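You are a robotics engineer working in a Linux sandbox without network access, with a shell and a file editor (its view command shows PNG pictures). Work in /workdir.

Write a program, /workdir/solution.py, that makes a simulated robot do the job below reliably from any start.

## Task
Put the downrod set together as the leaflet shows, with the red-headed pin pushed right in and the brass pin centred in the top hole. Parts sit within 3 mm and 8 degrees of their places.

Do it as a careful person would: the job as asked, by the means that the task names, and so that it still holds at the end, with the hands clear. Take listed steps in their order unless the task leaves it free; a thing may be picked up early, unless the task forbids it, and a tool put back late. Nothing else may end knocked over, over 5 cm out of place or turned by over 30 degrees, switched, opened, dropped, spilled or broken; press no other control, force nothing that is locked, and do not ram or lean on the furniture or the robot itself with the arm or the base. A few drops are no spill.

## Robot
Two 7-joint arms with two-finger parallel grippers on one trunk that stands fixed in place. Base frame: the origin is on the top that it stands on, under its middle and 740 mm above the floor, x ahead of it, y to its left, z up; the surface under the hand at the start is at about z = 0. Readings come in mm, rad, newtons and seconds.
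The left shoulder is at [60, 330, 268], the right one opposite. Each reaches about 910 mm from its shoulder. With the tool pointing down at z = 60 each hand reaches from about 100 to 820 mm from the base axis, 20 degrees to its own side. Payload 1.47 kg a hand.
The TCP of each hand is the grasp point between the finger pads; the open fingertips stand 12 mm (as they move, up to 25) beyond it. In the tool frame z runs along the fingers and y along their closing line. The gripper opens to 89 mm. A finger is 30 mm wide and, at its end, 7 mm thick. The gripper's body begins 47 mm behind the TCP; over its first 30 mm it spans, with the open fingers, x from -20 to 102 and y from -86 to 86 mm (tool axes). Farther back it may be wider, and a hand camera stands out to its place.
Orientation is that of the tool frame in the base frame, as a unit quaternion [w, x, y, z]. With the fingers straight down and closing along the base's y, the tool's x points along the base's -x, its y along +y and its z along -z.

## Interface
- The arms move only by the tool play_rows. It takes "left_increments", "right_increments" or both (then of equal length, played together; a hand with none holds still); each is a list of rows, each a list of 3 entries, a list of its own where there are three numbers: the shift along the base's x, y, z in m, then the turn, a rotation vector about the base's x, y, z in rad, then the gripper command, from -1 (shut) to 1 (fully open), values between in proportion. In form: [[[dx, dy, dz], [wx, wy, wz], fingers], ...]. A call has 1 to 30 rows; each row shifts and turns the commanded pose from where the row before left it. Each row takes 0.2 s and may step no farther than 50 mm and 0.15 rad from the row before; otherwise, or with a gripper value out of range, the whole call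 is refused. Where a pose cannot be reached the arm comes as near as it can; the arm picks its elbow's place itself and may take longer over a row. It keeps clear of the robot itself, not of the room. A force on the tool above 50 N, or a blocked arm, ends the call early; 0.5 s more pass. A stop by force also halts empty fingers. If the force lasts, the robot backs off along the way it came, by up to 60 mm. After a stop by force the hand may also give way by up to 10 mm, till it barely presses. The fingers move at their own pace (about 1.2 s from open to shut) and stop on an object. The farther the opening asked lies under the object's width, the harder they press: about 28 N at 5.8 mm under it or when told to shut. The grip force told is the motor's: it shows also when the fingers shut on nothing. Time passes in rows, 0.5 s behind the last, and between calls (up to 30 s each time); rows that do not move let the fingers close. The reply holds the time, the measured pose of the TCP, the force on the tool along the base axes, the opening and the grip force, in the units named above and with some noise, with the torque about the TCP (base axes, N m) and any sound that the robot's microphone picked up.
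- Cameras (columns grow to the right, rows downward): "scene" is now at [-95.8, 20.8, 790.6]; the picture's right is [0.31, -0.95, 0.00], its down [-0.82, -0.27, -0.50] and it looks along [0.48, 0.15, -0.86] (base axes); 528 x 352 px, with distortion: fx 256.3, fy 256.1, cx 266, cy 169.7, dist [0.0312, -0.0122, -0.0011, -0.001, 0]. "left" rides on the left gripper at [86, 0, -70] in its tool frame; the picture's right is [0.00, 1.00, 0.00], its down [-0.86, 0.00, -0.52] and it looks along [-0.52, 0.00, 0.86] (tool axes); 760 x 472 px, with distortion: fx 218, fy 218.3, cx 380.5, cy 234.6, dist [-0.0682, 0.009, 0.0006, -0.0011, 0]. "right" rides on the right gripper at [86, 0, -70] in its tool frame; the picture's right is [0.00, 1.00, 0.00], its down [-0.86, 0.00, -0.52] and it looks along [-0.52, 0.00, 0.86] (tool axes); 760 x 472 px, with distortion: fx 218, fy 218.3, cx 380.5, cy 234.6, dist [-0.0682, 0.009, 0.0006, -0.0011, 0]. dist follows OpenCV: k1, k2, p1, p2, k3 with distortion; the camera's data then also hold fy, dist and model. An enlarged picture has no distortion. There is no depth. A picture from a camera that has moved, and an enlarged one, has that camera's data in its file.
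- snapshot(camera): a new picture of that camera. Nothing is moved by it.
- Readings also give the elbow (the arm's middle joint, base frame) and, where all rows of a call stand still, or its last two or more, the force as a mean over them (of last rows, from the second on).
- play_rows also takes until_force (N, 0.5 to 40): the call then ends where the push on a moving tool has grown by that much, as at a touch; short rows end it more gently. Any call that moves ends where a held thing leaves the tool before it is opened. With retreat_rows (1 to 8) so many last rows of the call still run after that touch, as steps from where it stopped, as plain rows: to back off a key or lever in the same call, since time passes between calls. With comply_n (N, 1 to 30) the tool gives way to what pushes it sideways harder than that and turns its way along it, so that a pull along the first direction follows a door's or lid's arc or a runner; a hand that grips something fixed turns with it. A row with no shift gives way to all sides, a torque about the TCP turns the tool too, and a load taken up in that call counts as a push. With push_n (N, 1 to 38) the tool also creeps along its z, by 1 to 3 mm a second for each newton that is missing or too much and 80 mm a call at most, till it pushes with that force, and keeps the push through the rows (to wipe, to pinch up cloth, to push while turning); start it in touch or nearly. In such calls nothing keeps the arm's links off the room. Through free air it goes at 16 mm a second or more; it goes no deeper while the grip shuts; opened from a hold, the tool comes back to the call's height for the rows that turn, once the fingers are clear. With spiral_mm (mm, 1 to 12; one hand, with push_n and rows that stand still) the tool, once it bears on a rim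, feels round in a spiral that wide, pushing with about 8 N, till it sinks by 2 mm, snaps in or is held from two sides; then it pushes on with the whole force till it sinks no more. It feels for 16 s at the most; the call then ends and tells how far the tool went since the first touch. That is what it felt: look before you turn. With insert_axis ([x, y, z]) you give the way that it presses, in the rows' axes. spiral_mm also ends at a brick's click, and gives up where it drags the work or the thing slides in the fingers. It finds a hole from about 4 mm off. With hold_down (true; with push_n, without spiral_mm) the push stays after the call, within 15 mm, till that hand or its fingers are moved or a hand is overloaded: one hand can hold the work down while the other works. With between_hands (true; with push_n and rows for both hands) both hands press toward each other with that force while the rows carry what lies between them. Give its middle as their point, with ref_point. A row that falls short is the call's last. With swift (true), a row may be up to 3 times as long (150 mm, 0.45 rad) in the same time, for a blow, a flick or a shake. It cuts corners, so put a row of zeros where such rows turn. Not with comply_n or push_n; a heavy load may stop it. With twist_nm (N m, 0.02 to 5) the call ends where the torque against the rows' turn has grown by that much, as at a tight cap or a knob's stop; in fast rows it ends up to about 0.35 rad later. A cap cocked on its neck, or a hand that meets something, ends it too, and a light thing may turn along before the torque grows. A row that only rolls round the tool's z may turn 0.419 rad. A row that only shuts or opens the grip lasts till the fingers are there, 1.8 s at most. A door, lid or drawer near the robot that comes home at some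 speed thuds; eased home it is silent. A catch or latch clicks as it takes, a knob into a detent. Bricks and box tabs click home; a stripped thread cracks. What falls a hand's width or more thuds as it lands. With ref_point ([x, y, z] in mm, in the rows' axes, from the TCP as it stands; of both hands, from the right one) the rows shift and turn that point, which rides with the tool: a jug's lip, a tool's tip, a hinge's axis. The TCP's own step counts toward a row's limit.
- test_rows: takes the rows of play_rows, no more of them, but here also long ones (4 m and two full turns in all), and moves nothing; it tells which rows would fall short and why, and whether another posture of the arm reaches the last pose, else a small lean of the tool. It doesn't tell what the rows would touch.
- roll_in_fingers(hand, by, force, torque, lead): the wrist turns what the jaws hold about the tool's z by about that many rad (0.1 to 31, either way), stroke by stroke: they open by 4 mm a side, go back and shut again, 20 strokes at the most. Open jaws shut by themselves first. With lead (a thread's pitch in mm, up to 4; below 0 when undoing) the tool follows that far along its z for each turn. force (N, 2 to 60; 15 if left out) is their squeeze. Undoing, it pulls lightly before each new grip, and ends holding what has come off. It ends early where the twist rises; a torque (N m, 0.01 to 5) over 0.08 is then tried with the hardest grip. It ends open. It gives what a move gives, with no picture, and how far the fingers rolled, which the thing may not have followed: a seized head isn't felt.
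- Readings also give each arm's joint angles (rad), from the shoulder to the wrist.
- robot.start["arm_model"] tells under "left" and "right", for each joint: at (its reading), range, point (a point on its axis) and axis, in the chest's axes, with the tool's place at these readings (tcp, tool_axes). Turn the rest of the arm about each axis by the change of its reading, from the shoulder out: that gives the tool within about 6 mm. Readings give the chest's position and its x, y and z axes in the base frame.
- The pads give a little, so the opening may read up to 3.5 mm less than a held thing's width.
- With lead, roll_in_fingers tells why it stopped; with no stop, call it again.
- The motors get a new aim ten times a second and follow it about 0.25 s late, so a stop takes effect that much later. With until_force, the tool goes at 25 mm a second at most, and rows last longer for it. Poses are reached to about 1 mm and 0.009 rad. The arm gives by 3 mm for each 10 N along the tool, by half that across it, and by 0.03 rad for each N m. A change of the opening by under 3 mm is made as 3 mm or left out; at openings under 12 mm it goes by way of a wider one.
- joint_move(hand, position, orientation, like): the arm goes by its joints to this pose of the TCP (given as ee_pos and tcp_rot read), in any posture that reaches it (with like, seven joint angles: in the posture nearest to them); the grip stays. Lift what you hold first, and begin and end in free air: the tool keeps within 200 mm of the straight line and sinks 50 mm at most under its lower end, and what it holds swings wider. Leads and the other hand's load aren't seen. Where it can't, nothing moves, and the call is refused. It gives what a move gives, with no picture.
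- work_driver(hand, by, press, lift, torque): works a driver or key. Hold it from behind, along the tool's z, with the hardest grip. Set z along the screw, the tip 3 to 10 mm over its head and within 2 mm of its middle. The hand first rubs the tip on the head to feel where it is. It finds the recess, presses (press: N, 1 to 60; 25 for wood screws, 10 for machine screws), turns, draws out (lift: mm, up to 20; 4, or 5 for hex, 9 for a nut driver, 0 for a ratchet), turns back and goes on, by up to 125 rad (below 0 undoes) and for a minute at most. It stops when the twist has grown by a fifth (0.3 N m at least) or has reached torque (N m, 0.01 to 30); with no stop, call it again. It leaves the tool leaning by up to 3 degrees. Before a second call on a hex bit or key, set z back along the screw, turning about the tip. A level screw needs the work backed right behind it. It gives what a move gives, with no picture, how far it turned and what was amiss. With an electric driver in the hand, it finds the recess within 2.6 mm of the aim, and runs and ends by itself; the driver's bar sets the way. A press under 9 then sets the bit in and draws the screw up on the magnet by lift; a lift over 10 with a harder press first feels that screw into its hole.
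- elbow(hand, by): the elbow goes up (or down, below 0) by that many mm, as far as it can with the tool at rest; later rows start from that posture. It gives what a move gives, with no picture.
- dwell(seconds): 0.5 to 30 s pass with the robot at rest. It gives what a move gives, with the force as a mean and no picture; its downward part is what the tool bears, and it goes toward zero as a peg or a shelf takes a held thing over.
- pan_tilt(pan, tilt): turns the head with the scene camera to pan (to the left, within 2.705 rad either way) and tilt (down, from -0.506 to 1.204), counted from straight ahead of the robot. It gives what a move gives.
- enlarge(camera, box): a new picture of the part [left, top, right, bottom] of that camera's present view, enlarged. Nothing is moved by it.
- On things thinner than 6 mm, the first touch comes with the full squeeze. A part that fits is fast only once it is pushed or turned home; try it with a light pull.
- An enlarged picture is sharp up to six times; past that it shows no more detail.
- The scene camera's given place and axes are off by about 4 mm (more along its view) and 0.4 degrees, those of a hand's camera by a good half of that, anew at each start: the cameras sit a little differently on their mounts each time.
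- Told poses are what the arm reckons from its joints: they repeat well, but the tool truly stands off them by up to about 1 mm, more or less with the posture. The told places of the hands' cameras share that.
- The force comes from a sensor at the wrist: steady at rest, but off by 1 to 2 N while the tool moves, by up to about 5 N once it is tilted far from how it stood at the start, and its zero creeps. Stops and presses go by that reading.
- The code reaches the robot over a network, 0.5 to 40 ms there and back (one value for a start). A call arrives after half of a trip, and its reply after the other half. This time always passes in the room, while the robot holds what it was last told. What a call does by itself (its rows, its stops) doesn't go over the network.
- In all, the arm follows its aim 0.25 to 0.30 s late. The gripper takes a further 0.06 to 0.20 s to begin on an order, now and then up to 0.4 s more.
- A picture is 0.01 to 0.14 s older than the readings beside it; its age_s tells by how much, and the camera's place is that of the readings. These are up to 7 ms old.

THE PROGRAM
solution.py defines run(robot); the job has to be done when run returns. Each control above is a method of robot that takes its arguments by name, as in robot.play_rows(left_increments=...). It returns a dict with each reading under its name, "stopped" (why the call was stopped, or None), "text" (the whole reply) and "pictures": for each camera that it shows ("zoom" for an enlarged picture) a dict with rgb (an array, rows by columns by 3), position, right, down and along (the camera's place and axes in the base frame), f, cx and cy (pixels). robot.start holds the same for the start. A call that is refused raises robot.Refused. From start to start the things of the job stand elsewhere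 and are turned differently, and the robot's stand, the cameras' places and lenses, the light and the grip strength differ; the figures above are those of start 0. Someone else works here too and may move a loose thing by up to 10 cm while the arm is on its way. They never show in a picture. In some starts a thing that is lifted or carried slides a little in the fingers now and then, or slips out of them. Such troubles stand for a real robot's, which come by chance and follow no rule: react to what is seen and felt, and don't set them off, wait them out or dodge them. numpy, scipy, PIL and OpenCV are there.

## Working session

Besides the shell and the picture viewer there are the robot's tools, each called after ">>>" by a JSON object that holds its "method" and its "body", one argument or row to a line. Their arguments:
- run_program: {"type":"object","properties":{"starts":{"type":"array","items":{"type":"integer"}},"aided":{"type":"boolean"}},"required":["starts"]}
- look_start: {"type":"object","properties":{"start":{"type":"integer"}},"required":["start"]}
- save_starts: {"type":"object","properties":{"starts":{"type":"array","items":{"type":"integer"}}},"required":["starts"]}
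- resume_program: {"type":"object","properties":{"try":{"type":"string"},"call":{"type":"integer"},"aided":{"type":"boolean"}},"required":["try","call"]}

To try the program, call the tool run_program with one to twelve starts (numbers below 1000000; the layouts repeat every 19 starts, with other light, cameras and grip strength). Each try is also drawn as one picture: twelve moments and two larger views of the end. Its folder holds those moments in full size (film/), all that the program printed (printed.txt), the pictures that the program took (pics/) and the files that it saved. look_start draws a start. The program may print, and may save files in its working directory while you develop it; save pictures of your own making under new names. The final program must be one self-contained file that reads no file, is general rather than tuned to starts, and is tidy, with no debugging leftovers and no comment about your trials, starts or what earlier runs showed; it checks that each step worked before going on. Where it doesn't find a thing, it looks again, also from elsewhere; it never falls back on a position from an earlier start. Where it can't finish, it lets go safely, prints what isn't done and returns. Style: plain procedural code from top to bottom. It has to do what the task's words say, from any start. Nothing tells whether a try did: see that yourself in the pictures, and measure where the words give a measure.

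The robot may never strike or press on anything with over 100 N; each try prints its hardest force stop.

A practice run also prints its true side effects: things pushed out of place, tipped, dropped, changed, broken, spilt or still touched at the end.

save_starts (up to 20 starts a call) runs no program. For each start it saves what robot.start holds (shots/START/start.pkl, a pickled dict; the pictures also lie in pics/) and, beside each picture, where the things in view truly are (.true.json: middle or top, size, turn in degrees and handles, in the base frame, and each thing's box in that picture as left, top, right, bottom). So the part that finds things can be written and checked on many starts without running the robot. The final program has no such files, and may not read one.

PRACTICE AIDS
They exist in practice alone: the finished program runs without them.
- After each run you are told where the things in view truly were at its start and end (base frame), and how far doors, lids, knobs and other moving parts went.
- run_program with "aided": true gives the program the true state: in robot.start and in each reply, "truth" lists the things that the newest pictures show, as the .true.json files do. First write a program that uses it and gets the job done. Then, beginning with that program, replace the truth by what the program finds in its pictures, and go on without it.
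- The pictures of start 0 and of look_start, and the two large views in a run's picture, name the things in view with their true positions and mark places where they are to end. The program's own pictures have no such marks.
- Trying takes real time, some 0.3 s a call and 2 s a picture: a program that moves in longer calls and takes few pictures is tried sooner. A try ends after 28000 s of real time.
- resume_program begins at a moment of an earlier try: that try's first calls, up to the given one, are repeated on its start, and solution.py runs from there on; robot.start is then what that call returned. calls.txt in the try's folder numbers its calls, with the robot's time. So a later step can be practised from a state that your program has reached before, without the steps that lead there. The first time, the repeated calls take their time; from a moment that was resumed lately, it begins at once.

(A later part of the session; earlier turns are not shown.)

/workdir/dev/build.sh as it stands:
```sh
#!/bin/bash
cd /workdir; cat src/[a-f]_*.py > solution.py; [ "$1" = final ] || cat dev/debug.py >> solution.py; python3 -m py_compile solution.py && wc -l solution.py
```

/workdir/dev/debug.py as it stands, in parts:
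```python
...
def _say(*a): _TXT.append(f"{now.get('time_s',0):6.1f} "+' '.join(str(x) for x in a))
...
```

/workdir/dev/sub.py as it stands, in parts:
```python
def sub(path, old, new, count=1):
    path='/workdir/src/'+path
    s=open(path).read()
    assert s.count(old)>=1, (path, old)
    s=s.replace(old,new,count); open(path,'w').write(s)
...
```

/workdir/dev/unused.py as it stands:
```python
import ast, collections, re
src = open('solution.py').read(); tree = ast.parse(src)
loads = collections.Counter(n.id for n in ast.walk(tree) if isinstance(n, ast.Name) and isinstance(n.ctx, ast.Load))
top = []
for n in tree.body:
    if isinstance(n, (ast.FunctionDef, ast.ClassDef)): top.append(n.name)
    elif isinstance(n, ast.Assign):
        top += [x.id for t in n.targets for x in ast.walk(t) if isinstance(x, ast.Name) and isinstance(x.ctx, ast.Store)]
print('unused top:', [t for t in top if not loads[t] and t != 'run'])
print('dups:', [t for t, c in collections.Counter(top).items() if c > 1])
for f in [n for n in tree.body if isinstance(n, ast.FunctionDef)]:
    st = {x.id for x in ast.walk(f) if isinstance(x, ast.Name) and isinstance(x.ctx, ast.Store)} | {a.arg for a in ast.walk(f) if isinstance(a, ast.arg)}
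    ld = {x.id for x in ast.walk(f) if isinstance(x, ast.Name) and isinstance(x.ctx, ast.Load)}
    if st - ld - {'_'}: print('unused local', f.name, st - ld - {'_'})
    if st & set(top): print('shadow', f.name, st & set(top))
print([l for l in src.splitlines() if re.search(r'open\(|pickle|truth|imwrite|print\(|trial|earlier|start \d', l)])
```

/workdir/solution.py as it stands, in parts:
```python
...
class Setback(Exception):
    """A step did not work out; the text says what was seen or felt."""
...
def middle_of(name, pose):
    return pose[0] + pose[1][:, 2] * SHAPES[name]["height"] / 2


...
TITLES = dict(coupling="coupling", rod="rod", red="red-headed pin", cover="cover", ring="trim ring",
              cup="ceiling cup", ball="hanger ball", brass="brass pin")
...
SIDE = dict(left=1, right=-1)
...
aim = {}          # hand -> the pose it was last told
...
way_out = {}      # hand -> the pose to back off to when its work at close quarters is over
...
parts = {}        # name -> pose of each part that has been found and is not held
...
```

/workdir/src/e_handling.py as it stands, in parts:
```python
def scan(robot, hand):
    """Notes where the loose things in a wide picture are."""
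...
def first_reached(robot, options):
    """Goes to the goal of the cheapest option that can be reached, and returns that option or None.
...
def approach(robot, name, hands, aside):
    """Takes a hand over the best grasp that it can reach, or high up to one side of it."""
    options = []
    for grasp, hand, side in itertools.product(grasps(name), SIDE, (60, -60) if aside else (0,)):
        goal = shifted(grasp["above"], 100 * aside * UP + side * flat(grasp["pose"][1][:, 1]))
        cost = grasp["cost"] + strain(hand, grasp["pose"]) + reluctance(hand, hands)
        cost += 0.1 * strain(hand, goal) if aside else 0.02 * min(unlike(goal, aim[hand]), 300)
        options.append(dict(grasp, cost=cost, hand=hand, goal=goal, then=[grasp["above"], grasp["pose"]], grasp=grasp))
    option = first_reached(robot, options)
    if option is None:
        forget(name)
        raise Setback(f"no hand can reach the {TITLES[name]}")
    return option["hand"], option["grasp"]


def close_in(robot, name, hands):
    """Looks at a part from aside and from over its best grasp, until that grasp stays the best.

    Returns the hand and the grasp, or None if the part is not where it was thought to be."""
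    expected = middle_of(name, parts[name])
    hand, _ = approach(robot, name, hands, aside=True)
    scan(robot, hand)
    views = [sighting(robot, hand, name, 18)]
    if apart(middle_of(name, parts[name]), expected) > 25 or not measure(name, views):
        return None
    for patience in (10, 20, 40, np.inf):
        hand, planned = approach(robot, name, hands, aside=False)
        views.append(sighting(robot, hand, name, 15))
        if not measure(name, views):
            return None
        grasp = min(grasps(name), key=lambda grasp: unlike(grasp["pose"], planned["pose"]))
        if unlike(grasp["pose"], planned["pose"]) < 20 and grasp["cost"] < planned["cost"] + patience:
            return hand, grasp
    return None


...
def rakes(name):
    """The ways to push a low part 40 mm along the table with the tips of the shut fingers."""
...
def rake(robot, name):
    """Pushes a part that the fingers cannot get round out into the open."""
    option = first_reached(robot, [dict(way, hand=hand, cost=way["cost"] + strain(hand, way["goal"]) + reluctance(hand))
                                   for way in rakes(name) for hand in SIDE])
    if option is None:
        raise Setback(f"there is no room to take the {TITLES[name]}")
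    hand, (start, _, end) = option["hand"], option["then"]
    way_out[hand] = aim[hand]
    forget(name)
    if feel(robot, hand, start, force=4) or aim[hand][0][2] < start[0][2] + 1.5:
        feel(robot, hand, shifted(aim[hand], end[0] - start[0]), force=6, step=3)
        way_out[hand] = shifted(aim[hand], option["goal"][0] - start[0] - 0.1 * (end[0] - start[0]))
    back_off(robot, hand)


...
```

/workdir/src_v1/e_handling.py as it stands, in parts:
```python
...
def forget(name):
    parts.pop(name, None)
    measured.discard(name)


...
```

```bash
cd /workdir && cat dev/sub.py && PYTHONPATH=dev:$PYTHONPATH python3 - <<'EOF'
from sub import *
sub('e_handling.py','''    """Takes a hand over the best grasp that it can reach, or high up to one side of it."""
''','''    """Takes a hand over the best grasp that it can reach, or high up to one side of it; returns that option."""
''')
sub('e_handling.py','''then=[grasp["above"], grasp["pose"]], grasp=grasp))
    option = first_reached(robot, options)
    if option is None:
        forget(name)
        raise Setback(f"no hand can reach the {TITLES[name]}")
    return option["hand"], option["grasp"]
''','''then=[grasp["above"], grasp["pose"]], grasp=grasp))
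    return first_reached(robot, options)
''')
sub('e_handling.py','''    Returns the hand and the grasp, or None if the part is not where it was thought to be."""
    expected = middle_of(name, parts[name])
    hand, _ = approach(robot, name, hands, aside=True)
    scan(robot, hand)
''','''    Returns the hand and the grasp, which has no room if no hand can get over the part.
    Returns None if the part is not where it was thought to be."""
    expected, option = middle_of(name, parts[name]), approach(robot, name, hands, aside=True)
    if option is None:
        forget(name)
        raise Setback(f"no hand can reach the {TITLES[name]}")
    hand = option["hand"]
    scan(robot, hand)
''')
sub('e_handling.py','''        hand, planned = approach(robot, name, hands, aside=False)
        views.append''','''        over = approach(robot, name, hands, aside=False)
        if over is None:
            return hand, dict(option["grasp"], room=0.0)
        hand, planned = over["hand"], over["grasp"]
        views.append''')
sub('e_handling.py','''                                   for way in rakes(name) for hand in SIDE])
    if option is None:
        raise Setback(f"there is no room to take the {TITLES[name]}")
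    hand, (start, _, end) = option["hand"], option["then"]
    way_out[hand] = aim[hand]
    forget(name)
''','''                                   for way in rakes(name) for hand in SIDE])
    forget(name)
    if option is None:
        raise Setback(f"there is no room to take the {TITLES[name]}")
    hand, (start, _, end) = option["hand"], option["then"]
    way_out[hand] = aim[hand]
''')
EOF
cat > dev/debug_spot.py <<'EOF'

_fs=free_spots
def free_spots(name,near):
    if name=='coupling': return [(np.array([350.,-29,0]),0.0)]
    return _fs(name,near)
_pd=put_down
def put_down(robot,hand,rating=None):
    if rating: rating=lambda spot,angle: 400*abs(angle-np.pi/6)
    return _pd(robot,hand,rating)
_rk=rake
def rake(robot,name):
    _say('  RAKE',name,middle_of(name,parts[name])); print('rake',name); _rk(robot,name)
EOF
dev/build.sh && cat dev/debug_spot.py >> solution.py && diff <(cat src/[a-f]_*.py) dev/final_049.py
```

```text
def sub(path, old, new, count=1):
    path='/workdir/src/'+path
    s=open(path).read()
    assert s.count(old)>=1, (path, old)
    s=s.replace(old,new,count); open(path,'w').write(s)
def between(path, first, last, new):
    """replace from first up to (not including) last"""
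    path='/workdir/src/'+path
    s=open(path).read(); i=s.index(first); j=s.index(last,i) if last else len(s)
    open(path,'w').write(s[:i]+new+s[j:])
2196 solution.py
1381c1381
<     """Takes a hand over the best grasp that it can reach, or high up to one side of it; returns that option."""
---
>     """Takes a hand over the best grasp that it can reach, or high up to one side of it."""
1388c1388,1392
<     return first_reached(robot, options)
---
>     option = first_reached(robot, options)
>     if option is None:
>         forget(name)
>         raise Setback(f"no hand can reach the {TITLES[name]}")
>     return option["hand"], option["grasp"]
1394,1400c1398,1400
<     Returns the hand and the grasp, which has no room if no hand can get over the part.
<     Returns None if the part is not where it was thought to be."""
<     expected, option = middle_of(name, parts[name]), approach(robot, name, hands, aside=True)
<     if option is None:
<         forget(name)
<         raise Setback(f"no hand can reach the {TITLES[name]}")
<     hand = option["hand"]
---
>     Returns the hand and the grasp, or None if the part is not where it was thought to be."""
>     expected = middle_of(name, parts[name])
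>     hand, _ = approach(robot, name, hands, aside=True)
1406,1409c1406
<         over = approach(robot, name, hands, aside=False)
<         if over is None:
<             return hand, dict(option["grasp"], room=0.0)
<         hand, planned = over["hand"], over["grasp"]
---
>         hand, planned = approach(robot, name, hands, aside=False)
1630d1626
<     forget(name)
1634a1631
>     forget(name)
```

>>> {"method": "run_program", "body": {
  "starts": [315,11,30]
}}

```text
start 315: the program ran to its end; ended at 567 s after 384 calls; force stops 0; side effects: none; picture: runs/051_start315/film.png
truly, at the start (base frame, mm): motor coupling middle [137.0, -241.0, 18.0], turned 30.0 degrees; short downrod middle [152.0, 88.0, 73.0], turned -15.0 degrees; red-headed pin middle [211.0, -294.0, 5.0], turned -128.0 degrees; coupling cover middle [195.0, -91.0, 23.0], turned -93.0 degrees; trim ring middle [288.0, 4.0, 6.0], turned -46.0 degrees; ceiling cup middle [517.0, -367.0, 23.0], turned 84.0 degrees; hanger ball middle [466.0, -169.0, 15.0], turned -73.0 degrees; brass pin middle [395.0, -121.0, 3.0], turned 17.0 degrees; downrod leaflet middle [526.0, 68.0, 133.0], turned -44.0 degrees
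truly, at the end (base frame, mm): motor coupling middle [350.0, -32.0, 18.0], turned 75.0 degrees; short downrod middle [350.0, -32.0, 78.0], turned -106.0 degrees; red-headed pin middle [349.0, -37.0, 22.0], turned -106.0 degrees; coupling cover middle [351.0, -32.0, 29.0], turned -94.0 degrees; trim ring middle [350.0, -32.0, 58.0], turned -133.0 degrees; ceiling cup middle [351.0, -33.0, 86.0], turned 129.0 degrees; hanger ball middle [350.0, -32.0, 81.0], turned -15.0 degrees; brass pin middle [350.0, -32.0, 133.0], turned 73.0 degrees; downrod leaflet middle [526.0, 68.0, 133.0], turned -44.0 degrees
hanger ball: the hanger ball slipped out of the fingers
rake brass
The downrod set is together.

start 11: the program ran to its end; ended at 468 s after 338 calls; force stops 0; side effects: none; picture: runs/051_start11/film.png
truly, at the start (base frame, mm): motor coupling middle [137.0, -241.0, 18.0], turned 30.0 degrees; short downrod middle [152.0, 88.0, 73.0], turned -15.0 degrees; red-headed pin middle [211.0, -294.0, 5.0], turned -128.0 degrees; coupling cover middle [195.0, -91.0, 23.0], turned -93.0 degrees; trim ring middle [288.0, 4.0, 6.0], turned -46.0 degrees; ceiling cup middle [517.0, -367.0, 23.0], turned 84.0 degrees; hanger ball middle [466.0, -169.0, 15.0], turned -73.0 degrees; brass pin middle [395.0, -121.0, 3.0], turned 17.0 degrees; downrod leaflet middle [526.0, 68.0, 133.0], turned -44.0 degrees
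truly, at the end (base frame, mm): motor coupling middle [350.0, -28.0, 18.0], turned 77.0 degrees; short downrod middle [351.0, -28.0, 78.0], turned -103.0 degrees; red-headed pin middle [349.0, -33.0, 22.0], turned -103.0 degrees; coupling cover middle [351.0, -28.0, 29.0], turned -94.0 degrees; trim ring middle [350.0, -28.0, 58.0], turned -132.0 degrees; ceiling cup middle [351.0, -29.0, 86.0], turned 129.0 degrees; hanger ball middle [350.0, -29.0, 81.0], turned -29.0 degrees; brass pin middle [351.0, -28.0, 133.0], turned 77.0 degrees; downrod leaflet middle [526.0, 68.0, 133.0], turned -44.0 degrees
The downrod set is together.

start 30: the program ran to its end; ended at 496 s after 363 calls; force stops 0; side effects: none; picture: runs/051_start30/film.png
truly, at the start (base frame, mm): motor coupling middle [137.0, -241.0, 18.0], turned 30.0 degrees; short downrod middle [152.0, 88.0, 73.0], turned -15.0 degrees; red-headed pin middle [211.0, -294.0, 5.0], turned -128.0 degrees; coupling cover middle [195.0, -91.0, 23.0], turned -93.0 degrees; trim ring middle [288.0, 4.0, 6.0], turned -46.0 degrees; ceiling cup middle [517.0, -367.0, 23.0], turned 84.0 degrees; hanger ball middle [466.0, -169.0, 15.0], turned -73.0 degrees; brass pin middle [395.0, -121.0, 3.0], turned 17.0 degrees; downrod leaflet middle [526.0, 68.0, 133.0], turned -44.0 degrees
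truly, at the end (base frame, mm): short downrod middle [349.0, -32.0, 78.0], turned 29.0 degrees; coupling cover middle [349.0, -32.0, 29.0], turned -95.0 degrees; trim ring middle [349.0, -32.0, 58.0], turned -135.0 degrees; ceiling cup middle [348.0, -32.0, 86.0], turned 127.0 degrees; hanger ball middle [349.0, -32.0, 81.0], turned -28.0 degrees; brass pin middle [349.0, -32.0, 133.0], turned -151.0 degrees; downrod leaflet middle [526.0, 68.0, 133.0], turned -44.0 degrees
rake brass
The downrod set is together.
```

```bash
cd /workdir && dev/build.sh final && python3 dev/unused.py; awk 'length>120' solution.py; cp solution.py dev/final_052.py; rm -rf src_bak_052; cp -r src src_bak_052; grep -nE "open\(|truth|pickle|import |print\(" solution.py; sed -n '/^def approach/,/^def take/p' solution.py
```

```text
2110 solution.py
unused top: []
dups: []
['            print(setback)', '        print(f"Nothing is done: {setback}")', '            print(f"{TITLES[to_do[0]]}: {setback}")', '    print("Not done: " + ", ".join(TITLES[name] for name in to_do) if to_do else "The downrod set is together.")']
6:import functools
7:import itertools
9:import cv2
10:import numpy as np
11:from scipy.optimize import least_squares
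12:from scipy.spatial.transform import Rotation
2090:            print(setback)
2098:        print(f"Nothing is done: {setback}")
2107:            print(f"{TITLES[to_do[0]]}: {setback}")
2110:    print("Not done: " + ", ".join(TITLES[name] for name in to_do) if to_do else "The downrod set is together.")
def approach(robot, name, hands, aside):
    """Takes a hand over the best grasp that it can reach, or high up to one side of it; returns that option."""
    options = []
    for grasp, hand, side in itertools.product(grasps(name), SIDE, (60, -60) if aside else (0,)):
        goal = shifted(grasp["above"], 100 * aside * UP + side * flat(grasp["pose"][1][:, 1]))
        cost = grasp["cost"] + strain(hand, grasp["pose"]) + reluctance(hand, hands)
        cost += 0.1 * strain(hand, goal) if aside else 0.02 * min(unlike(goal, aim[hand]), 300)
        options.append(dict(grasp, cost=cost, hand=hand, goal=goal, then=[grasp["above"], grasp["pose"]], grasp=grasp))
    return first_reached(robot, options)


def close_in(robot, name, hands):
    """Looks at a part from aside and from over its best grasp, until that grasp stays the best.

    Returns the hand and the grasp, which has no room if no hand can get over the part.
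    Returns None if the part is not where it was thought to be."""
    expected, option = middle_of(name, parts[name]), approach(robot, name, hands, aside=True)
    if option is None:
        forget(name)
        raise Setback(f"no hand can reach the {TITLES[name]}")
    hand = option["hand"]
    scan(robot, hand)
    views = [sighting(robot, hand, name, 18)]
    if apart(middle_of(name, parts[name]), expected) > 25 or not measure(name, views):
        return None
    for patience in (10, 20, 40, np.inf):
        over = approach(robot, name, hands, aside=False)
        if over is None:
            return hand, dict(option["grasp"], room=0.0)
        hand, planned = over["hand"], over["grasp"]
        views.append(sighting(robot, hand, name, 15))
        if not measure(name, views):
            return None
        grasp = min(grasps(name), key=lambda grasp: unlike(grasp["pose"], planned["pose"]))
        if unlike(grasp["pose"], planned["pose"]) < 20 and grasp["cost"] < planned["cost"] + patience:
            return hand, grasp
    return None


def pick(robot, name, hands=SIDE):
    """Takes hold of a loose part, if possible with one of these hands, and lifts it; returns the hand."""
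    for hand in SIDE:
        unwind(robot, hand)
    for _ in range(7):
        search(robot, [name])
        hand, grasp = close_in(robot, name, hands) or (None, None)
        if hand and grasp["room"] > 1:
            take(robot, hand, name, grasp)
            return hand
        if hand and not make_room(robot, name, [grasp["pose"]], hand_points(grasp["gap"])):
            rake(robot, name)
    raise Setback(f"could not get to the {TITLES[name]}")


def take(robot, hand, name, grasp):
```

>>> {"method": "run_program", "body": {
  "starts": [324,325,326,327,328,329,330,331,332,333,334,335]
}}

```text
start 324: the program ran to its end; ended at 586 s after 409 calls; force stops 0; side effects: none; picture: runs/052_start324/film.png
truly, at the start (base frame, mm): motor coupling middle [355.0, 108.0, 18.0], turned -136.0 degrees; short downrod middle [320.0, 505.0, 73.0], turned -60.0 degrees; red-headed pin middle [175.0, 247.0, 5.0], turned -154.0 degrees; coupling cover middle [381.0, 234.0, 23.0], turned 45.0 degrees; trim ring middle [244.0, 553.0, 6.0], turned 120.0 degrees; ceiling cup middle [204.0, 15.0, 23.0], turned 81.0 degrees; hanger ball middle [280.0, 339.0, 15.0], turned -45.0 degrees; brass pin middle [301.0, 245.0, 3.0], turned 98.0 degrees; downrod leaflet middle [571.0, 237.0, 133.0], turned -91.0 degrees
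truly, at the end (base frame, mm): motor coupling middle [240.0, -163.0, 18.0], turned -75.0 degrees; short downrod middle [240.0, -163.0, 78.0], turned 106.0 degrees; red-headed pin middle [239.0, -158.0, 22.0], turned 106.0 degrees; coupling cover middle [240.0, -163.0, 29.0], turned 1.0 degrees; trim ring middle [240.0, -163.0, 58.0], turned 61.0 degrees; ceiling cup middle [239.0, -163.0, 86.0], turned 81.0 degrees; hanger ball middle [240.0, -163.0, 81.0], turned -119.0 degrees; brass pin middle [240.0, -163.0, 133.0], turned 106.0 degrees; downrod leaflet middle [571.0, 237.0, 133.0], turned -91.0 degrees
coupling: the coupling was not where it was expected
The downrod set is together.

start 325: the program ran to its end; ended at 501 s after 355 calls; force stops 0; side effects: none; picture: runs/052_start325/film.png
truly, at the start (base frame, mm): motor coupling middle [119.0, 84.0, 18.0], turned 83.0 degrees; short downrod middle [370.0, 455.0, 73.0], turned -60.0 degrees; red-headed pin middle [322.0, 177.0, 5.0], turned 22.0 degrees; coupling cover middle [418.0, 196.0, 23.0], turned -84.0 degrees; trim ring middle [359.0, 362.0, 6.0], turned -142.0 degrees; ceiling cup middle [356.0, -32.0, 23.0], turned 43.0 degrees; hanger ball middle [246.0, 332.0, 15.0], turned -148.0 degrees; brass pin middle [263.0, 257.0, 3.0], turned 166.0 degrees; downrod leaflet middle [616.0, 171.0, 133.0], turned -88.0 degrees
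truly, at the end (base frame, mm): short downrod middle [251.0, -182.0, 78.0], turned -60.0 degrees; red-headed pin middle [249.0, -177.0, 22.0], turned 120.0 degrees; coupling cover middle [252.0, -182.0, 29.0], turned -133.0 degrees; trim ring middle [252.0, -182.0, 58.0], turned 116.0 degrees; ceiling cup middle [252.0, -182.0, 86.0], turned -61.0 degrees; hanger ball middle [252.0, -182.0, 81.0], turned 152.0 degrees; brass pin middle [251.0, -182.0, 133.0], turned 120.0 degrees
brass pin: the left arm fell short of its pose
The downrod set is together.

start 326: the program ran to its end; ended at 489 s after 339 calls; force stops 0; side effects: none; picture: runs/052_start326/film.png
truly, at the start (base frame, mm): motor coupling middle [227.0, 196.0, 18.0], turned 53.0 degrees; short downrod middle [370.0, 455.0, 73.0], turned -60.0 degrees; red-headed pin middle [106.0, 114.0, 5.0], turned -87.0 degrees; coupling cover middle [291.0, 329.0, 23.0], turned -115.0 degrees; trim ring middle [503.0, 412.0, 6.0], turned 3.0 degrees; ceiling cup middle [409.0, -92.0, 23.0], turned -4.0 degrees; hanger ball middle [418.0, 214.0, 15.0], turned -95.0 degrees; brass pin middle [440.0, 23.0, 3.0], turned 57.0 degrees; downrod leaflet middle [622.0, 146.0, 133.0], turned -91.0 degrees
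truly, at the end (base frame, mm): motor coupling middle [220.0, -69.0, 18.0], turned 105.0 degrees; short downrod middle [220.0, -69.0, 78.0], turned -76.0 degrees; coupling cover middle [220.0, -69.0, 29.0], turned 157.0 degrees; trim ring middle [220.0, -69.0, 58.0], turned -175.0 degrees; ceiling cup middle [219.0, -68.0, 86.0], turned -49.0 degrees; hanger ball middle [220.0, -69.0, 81.0], turned -169.0 degrees; brass pin middle [220.0, -69.0, 133.0], turned 104.0 degrees
The downrod set is together.

start 327: the program ran to its end; ended at 538 s after 396 calls; force stops 0; side effects: none; picture: runs/052_start327/film.png
truly, at the start (base frame, mm): motor coupling middle [257.0, 101.0, 18.0], turned -157.0 degrees; short downrod middle [320.0, 405.0, 73.0], turned -60.0 degrees; red-headed pin middle [247.0, -65.0, 5.0], turned -6.0 degrees; coupling cover middle [316.0, 220.0, 23.0], turned 87.0 degrees; trim ring middle [139.0, 194.0, 6.0], turned -4.0 degrees; ceiling cup middle [288.0, -121.0, 23.0], turned 177.0 degrees; hanger ball middle [354.0, 22.0, 15.0], turned -84.0 degrees; brass pin middle [306.0, -12.0, 3.0], turned 54.0 degrees; downrod leaflet middle [553.0, 253.0, 133.0], turned -83.0 degrees
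truly, at the end (base frame, mm): motor coupling middle [302.0, 112.0, 18.0], turned 149.0 degrees; short downrod middle [302.0, 112.0, 78.0], turned -33.0 degrees; red-headed pin middle [298.0, 115.0, 22.0], turned 148.0 degrees; coupling cover middle [302.0, 112.0, 29.0], turned 84.0 degrees; trim ring middle [302.0, 112.0, 58.0], turned 26.0 degrees; ceiling cup middle [303.0, 112.0, 86.0], turned 130.0 degrees; hanger ball middle [302.0, 112.0, 81.0], turned -73.0 degrees; brass pin middle [303.0, 111.0, 133.0], turned -32.0 degrees; downrod leaflet middle [553.0, 253.0, 133.0], turned -83.0 degrees
red-headed pin: the red-headed pin slipped out of the fingers
red-headed pin: the red-headed pin slipped out of the fingers
The downrod set is together.

start 328: the program ran to its end; ended at 506 s after 360 calls; force stops 0; side effects: none; picture: runs/052_start328/film.png
truly, at the start (base frame, mm): motor coupling middle [230.0, 341.0, 18.0], turned 80.0 degrees; short downrod middle [370.0, 355.0, 73.0], turned -60.0 degrees; red-headed pin middle [233.0, -134.0, 5.0], turned -26.0 degrees; coupling cover middle [136.0, 130.0, 23.0], turned 108.0 degrees; trim ring middle [173.0, 16.0, 6.0], turned 174.0 degrees; ceiling cup middle [343.0, -154.0, 23.0], turned -1.0 degrees; hanger ball middle [351.0, 176.0, 15.0], turned 52.0 degrees; brass pin middle [271.0, -46.0, 6.0], turned -100.0 degrees; downrod leaflet middle [597.0, 38.0, 133.0], turned -84.0 degrees
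truly, at the end (base frame, mm): motor coupling middle [371.0, 58.0, 18.0], turned -47.0 degrees; short downrod middle [371.0, 58.0, 78.0], turned -48.0 degrees; red-headed pin middle [368.0, 61.0, 22.0], turned 133.0 degrees; coupling cover middle [371.0, 58.0, 29.0], turned 90.0 degrees; trim ring middle [371.0, 58.0, 58.0], turned 162.0 degrees; ceiling cup middle [371.0, 57.0, 86.0], turned 14.0 degrees; hanger ball middle [371.0, 58.0, 81.0], turned 51.0 degrees; brass pin middle [371.0, 57.0, 133.0], turned -48.0 degrees
cover: the fingers closed to 0 mm, not on the cover
The downrod set is together.

start 329: the simulator could not run this start; take another

start 330: the program ran to its end; ended at 507 s after 370 calls; force stops 0; side effects: none; picture: runs/052_start330/film.png
truly, at the start (base frame, mm): motor coupling middle [212.0, 96.0, 18.0], turned -106.0 degrees; short downrod middle [370.0, 255.0, 73.0], turned -60.0 degrees; red-headed pin middle [260.0, -115.0, 8.0], turned 177.0 degrees; coupling cover middle [351.0, 104.0, 23.0], turned -83.0 degrees; trim ring middle [161.0, 262.0, 6.0], turned 128.0 degrees; ceiling cup middle [377.0, -161.0, 23.0], turned -60.0 degrees; hanger ball middle [174.0, -109.0, 15.0], turned 143.0 degrees; brass pin middle [389.0, 13.0, 3.0], turned -37.0 degrees; downrod leaflet middle [596.0, -3.0, 133.0], turned -94.0 degrees
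truly, at the end (base frame, mm): motor coupling middle [213.0, 36.0, 18.0], turned -90.0 degrees; short downrod middle [213.0, 36.0, 78.0], turned -91.0 degrees; red-headed pin middle [213.0, 42.0, 22.0], turned 90.0 degrees; coupling cover middle [213.0, 36.0, 29.0], turned -104.0 degrees; trim ring middle [213.0, 36.0, 58.0], turned 111.0 degrees; ceiling cup middle [213.0, 36.0, 86.0], turned -118.0 degrees; hanger ball middle [214.0, 36.0, 81.0], turned 157.0 degrees; brass pin middle [213.0, 36.0, 133.0], turned -91.0 degrees
cover: the fingers closed to 0 mm, not on the cover
The downrod set is together.

start 331: the program ran to its end; ended at 534 s after 372 calls; force stops 0; side effects: none; picture: runs/052_start331/film.png
truly, at the start (base frame, mm): motor coupling middle [310.0, 264.0, 18.0], turned -53.0 degrees; short downrod middle [320.0, 505.0, 73.0], turned -60.0 degrees; red-headed pin middle [207.0, -13.0, 5.0], turned 39.0 degrees; coupling cover middle [125.0, 441.0, 23.0], turned 2.0 degrees; trim ring middle [149.0, 225.0, 6.0], turned -144.0 degrees; ceiling cup middle [366.0, 85.0, 23.0], turned -73.0 degrees; hanger ball middle [426.0, 275.0, 15.0], turned 72.0 degrees; brass pin middle [100.0, 150.0, 3.0], turned 90.0 degrees; downrod leaflet middle [592.0, 300.0, 133.0], turned -93.0 degrees
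truly, at the end (base frame, mm): motor coupling middle [231.0, -141.0, 18.0], turned -74.0 degrees; short downrod middle [231.0, -141.0, 78.0], turned 105.0 degrees; red-headed pin middle [229.0, -136.0, 22.0], turned 106.0 degrees; coupling cover middle [231.0, -141.0, 29.0], turned -135.0 degrees; trim ring middle [231.0, -141.0, 58.0], turned -113.0 degrees; ceiling cup middle [231.0, -140.0, 86.0], turned 168.0 degrees; hanger ball middle [231.0, -141.0, 81.0], turned 56.0 degrees; brass pin middle [231.0, -141.0, 133.0], turned 105.0 degrees; downrod leaflet middle [592.0, 300.0, 133.0], turned -93.0 degrees
ceiling cup: the ceiling cup slipped out of the fingers
The downrod set is together.

start 332: the program ran to its end; ended at 548 s after 386 calls; force stops 0; side effects: none; picture: runs/052_start332/film.png
truly, at the start (base frame, mm): motor coupling middle [112.0, -138.0, 18.0], turned 145.0 degrees; short downrod middle [370.0, 255.0, 73.0], turned -60.0 degrees; red-headed pin middle [262.0, -124.0, 16.0], turned -90.0 degrees; coupling cover middle [494.0, 356.0, 23.0], turned 30.0 degrees; trim ring middle [218.0, 241.0, 6.0], turned 129.0 degrees; ceiling cup middle [184.0, 63.0, 23.0], turned 36.0 degrees; hanger ball middle [447.0, 3.0, 15.0], turned -70.0 degrees; brass pin middle [305.0, 57.0, 3.0], turned -42.0 degrees; downrod leaflet middle [617.0, 3.0, 133.0], turned -90.0 degrees
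truly, at the end (base frame, mm): short downrod middle [358.0, -48.0, 78.0], turned -46.0 degrees; red-headed pin middle [354.0, -44.0, 22.0], turned 133.0 degrees; coupling cover middle [358.0, -48.0, 29.0], turned -30.0 degrees; trim ring middle [358.0, -48.0, 58.0], turned 101.0 degrees; ceiling cup middle [358.0, -48.0, 86.0], turned 67.0 degrees; hanger ball middle [358.0, -48.0, 81.0], turned -131.0 degrees; brass pin middle [357.0, -48.0, 133.0], turned 134.0 degrees
The downrod set is together.

start 333: the program ran to its end; ended at 495 s after 349 calls; force stops 0; side effects: none; picture: runs/052_start333/film.png
truly, at the start (base frame, mm): motor coupling middle [272.0, 62.0, 18.0], turned -144.0 degrees; short downrod middle [370.0, 255.0, 73.0], turned -60.0 degrees; red-headed pin middle [355.0, 8.0, 5.0], turned 95.0 degrees; coupling cover middle [401.0, -132.0, 23.0], turned 48.0 degrees; trim ring middle [118.0, 198.0, 6.0], turned 38.0 degrees; ceiling cup middle [213.0, -337.0, 23.0], turned -82.0 degrees; hanger ball middle [384.0, -278.0, 15.0], turned 34.0 degrees; brass pin middle [261.0, -54.0, 3.0], turned -43.0 degrees; downrod leaflet middle [581.0, -36.0, 133.0], turned -86.0 degrees
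truly, at the end (base frame, mm): motor coupling middle [262.0, 108.0, 18.0], turned -105.0 degrees; short downrod middle [262.0, 108.0, 78.0], turned -104.0 degrees; red-headed pin middle [263.0, 114.0, 22.0], turned 76.0 degrees; coupling cover middle [262.0, 108.0, 29.0], turned 73.0 degrees; trim ring middle [262.0, 108.0, 58.0], turned 52.0 degrees; ceiling cup middle [262.0, 108.0, 86.0], turned 98.0 degrees; hanger ball middle [262.0, 108.0, 81.0], turned 77.0 degrees; brass pin middle [262.0, 109.0, 133.0], turned 76.0 degrees
The downrod set is together.

start 334: the program ran to its end; ended at 590 s after 448 calls; force stops 0; side effects: none; picture: runs/052_start334/film.png
truly, at the start (base frame, mm): motor coupling middle [137.0, -241.0, 18.0], turned 30.0 degrees; short downrod middle [152.0, 88.0, 73.0], turned -15.0 degrees; red-headed pin middle [211.0, -294.0, 5.0], turned -128.0 degrees; coupling cover middle [195.0, -91.0, 23.0], turned -93.0 degrees; trim ring middle [288.0, 3.0, 6.0], turned -46.0 degrees; ceiling cup middle [517.0, -367.0, 23.0], turned 84.0 degrees; hanger ball middle [466.0, -169.0, 15.0], turned -73.0 degrees; brass pin middle [395.0, -121.0, 3.0], turned 17.0 degrees; downrod leaflet middle [526.0, 68.0, 133.0], turned -44.0 degrees
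truly, at the end (base frame, mm): motor coupling middle [295.0, -148.0, 18.0], turned 32.0 degrees; short downrod middle [295.0, -148.0, 78.0], turned 31.0 degrees; red-headed pin middle [291.0, -151.0, 22.0], turned -148.0 degrees; coupling cover middle [296.0, -148.0, 29.0], turned -153.0 degrees; trim ring middle [296.0, -148.0, 58.0], turned -104.0 degrees; ceiling cup middle [296.0, -147.0, 86.0], turned 70.0 degrees; hanger ball middle [296.0, -148.0, 81.0], turned -88.0 degrees; brass pin middle [296.0, -148.0, 133.0], turned 32.0 degrees; downrod leaflet middle [526.0, 68.0, 133.0], turned -44.0 degrees
red-headed pin: the right arm fell short of its pose
red-headed pin: the right arm fell short of its pose
red-headed pin: the left hand cannot bring the red-headed pin to its hole
The downrod set is together.

start 335: the program ran to its end; ended at 516 s after 360 calls; force stops 0; side effects: none; picture: runs/052_start335/film.png
truly, at the start (base frame, mm): motor coupling middle [412.0, 195.0, 18.0], turned -180.0 degrees; short downrod middle [370.0, 455.0, 73.0], turned -60.0 degrees; red-headed pin middle [80.0, 72.0, 5.0], turned 62.0 degrees; coupling cover middle [169.0, 128.0, 23.0], turned 176.0 degrees; trim ring middle [247.0, 284.0, 6.0], turned 112.0 degrees; ceiling cup middle [288.0, -125.0, 23.0], turned -161.0 degrees; hanger ball middle [347.0, 285.0, 15.0], turned -172.0 degrees; brass pin middle [367.0, 124.0, 3.0], turned -122.0 degrees; downrod leaflet middle [602.0, 229.0, 133.0], turned -94.0 degrees
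truly, at the end (base frame, mm): motor coupling middle [380.0, 0.0, 18.0], turned 89.0 degrees; short downrod middle [380.0, 0.0, 78.0], turned -92.0 degrees; coupling cover middle [380.0, 0.0, 29.0], turned 166.0 degrees; trim ring middle [380.0, 0.0, 58.0], turned 69.0 degrees; ceiling cup middle [380.0, 0.0, 86.0], turned -175.0 degrees; hanger ball middle [380.0, 0.0, 81.0], turned 142.0 degrees; brass pin middle [380.0, -2.0, 133.0], turned -92.0 degrees
The downrod set is together.
```

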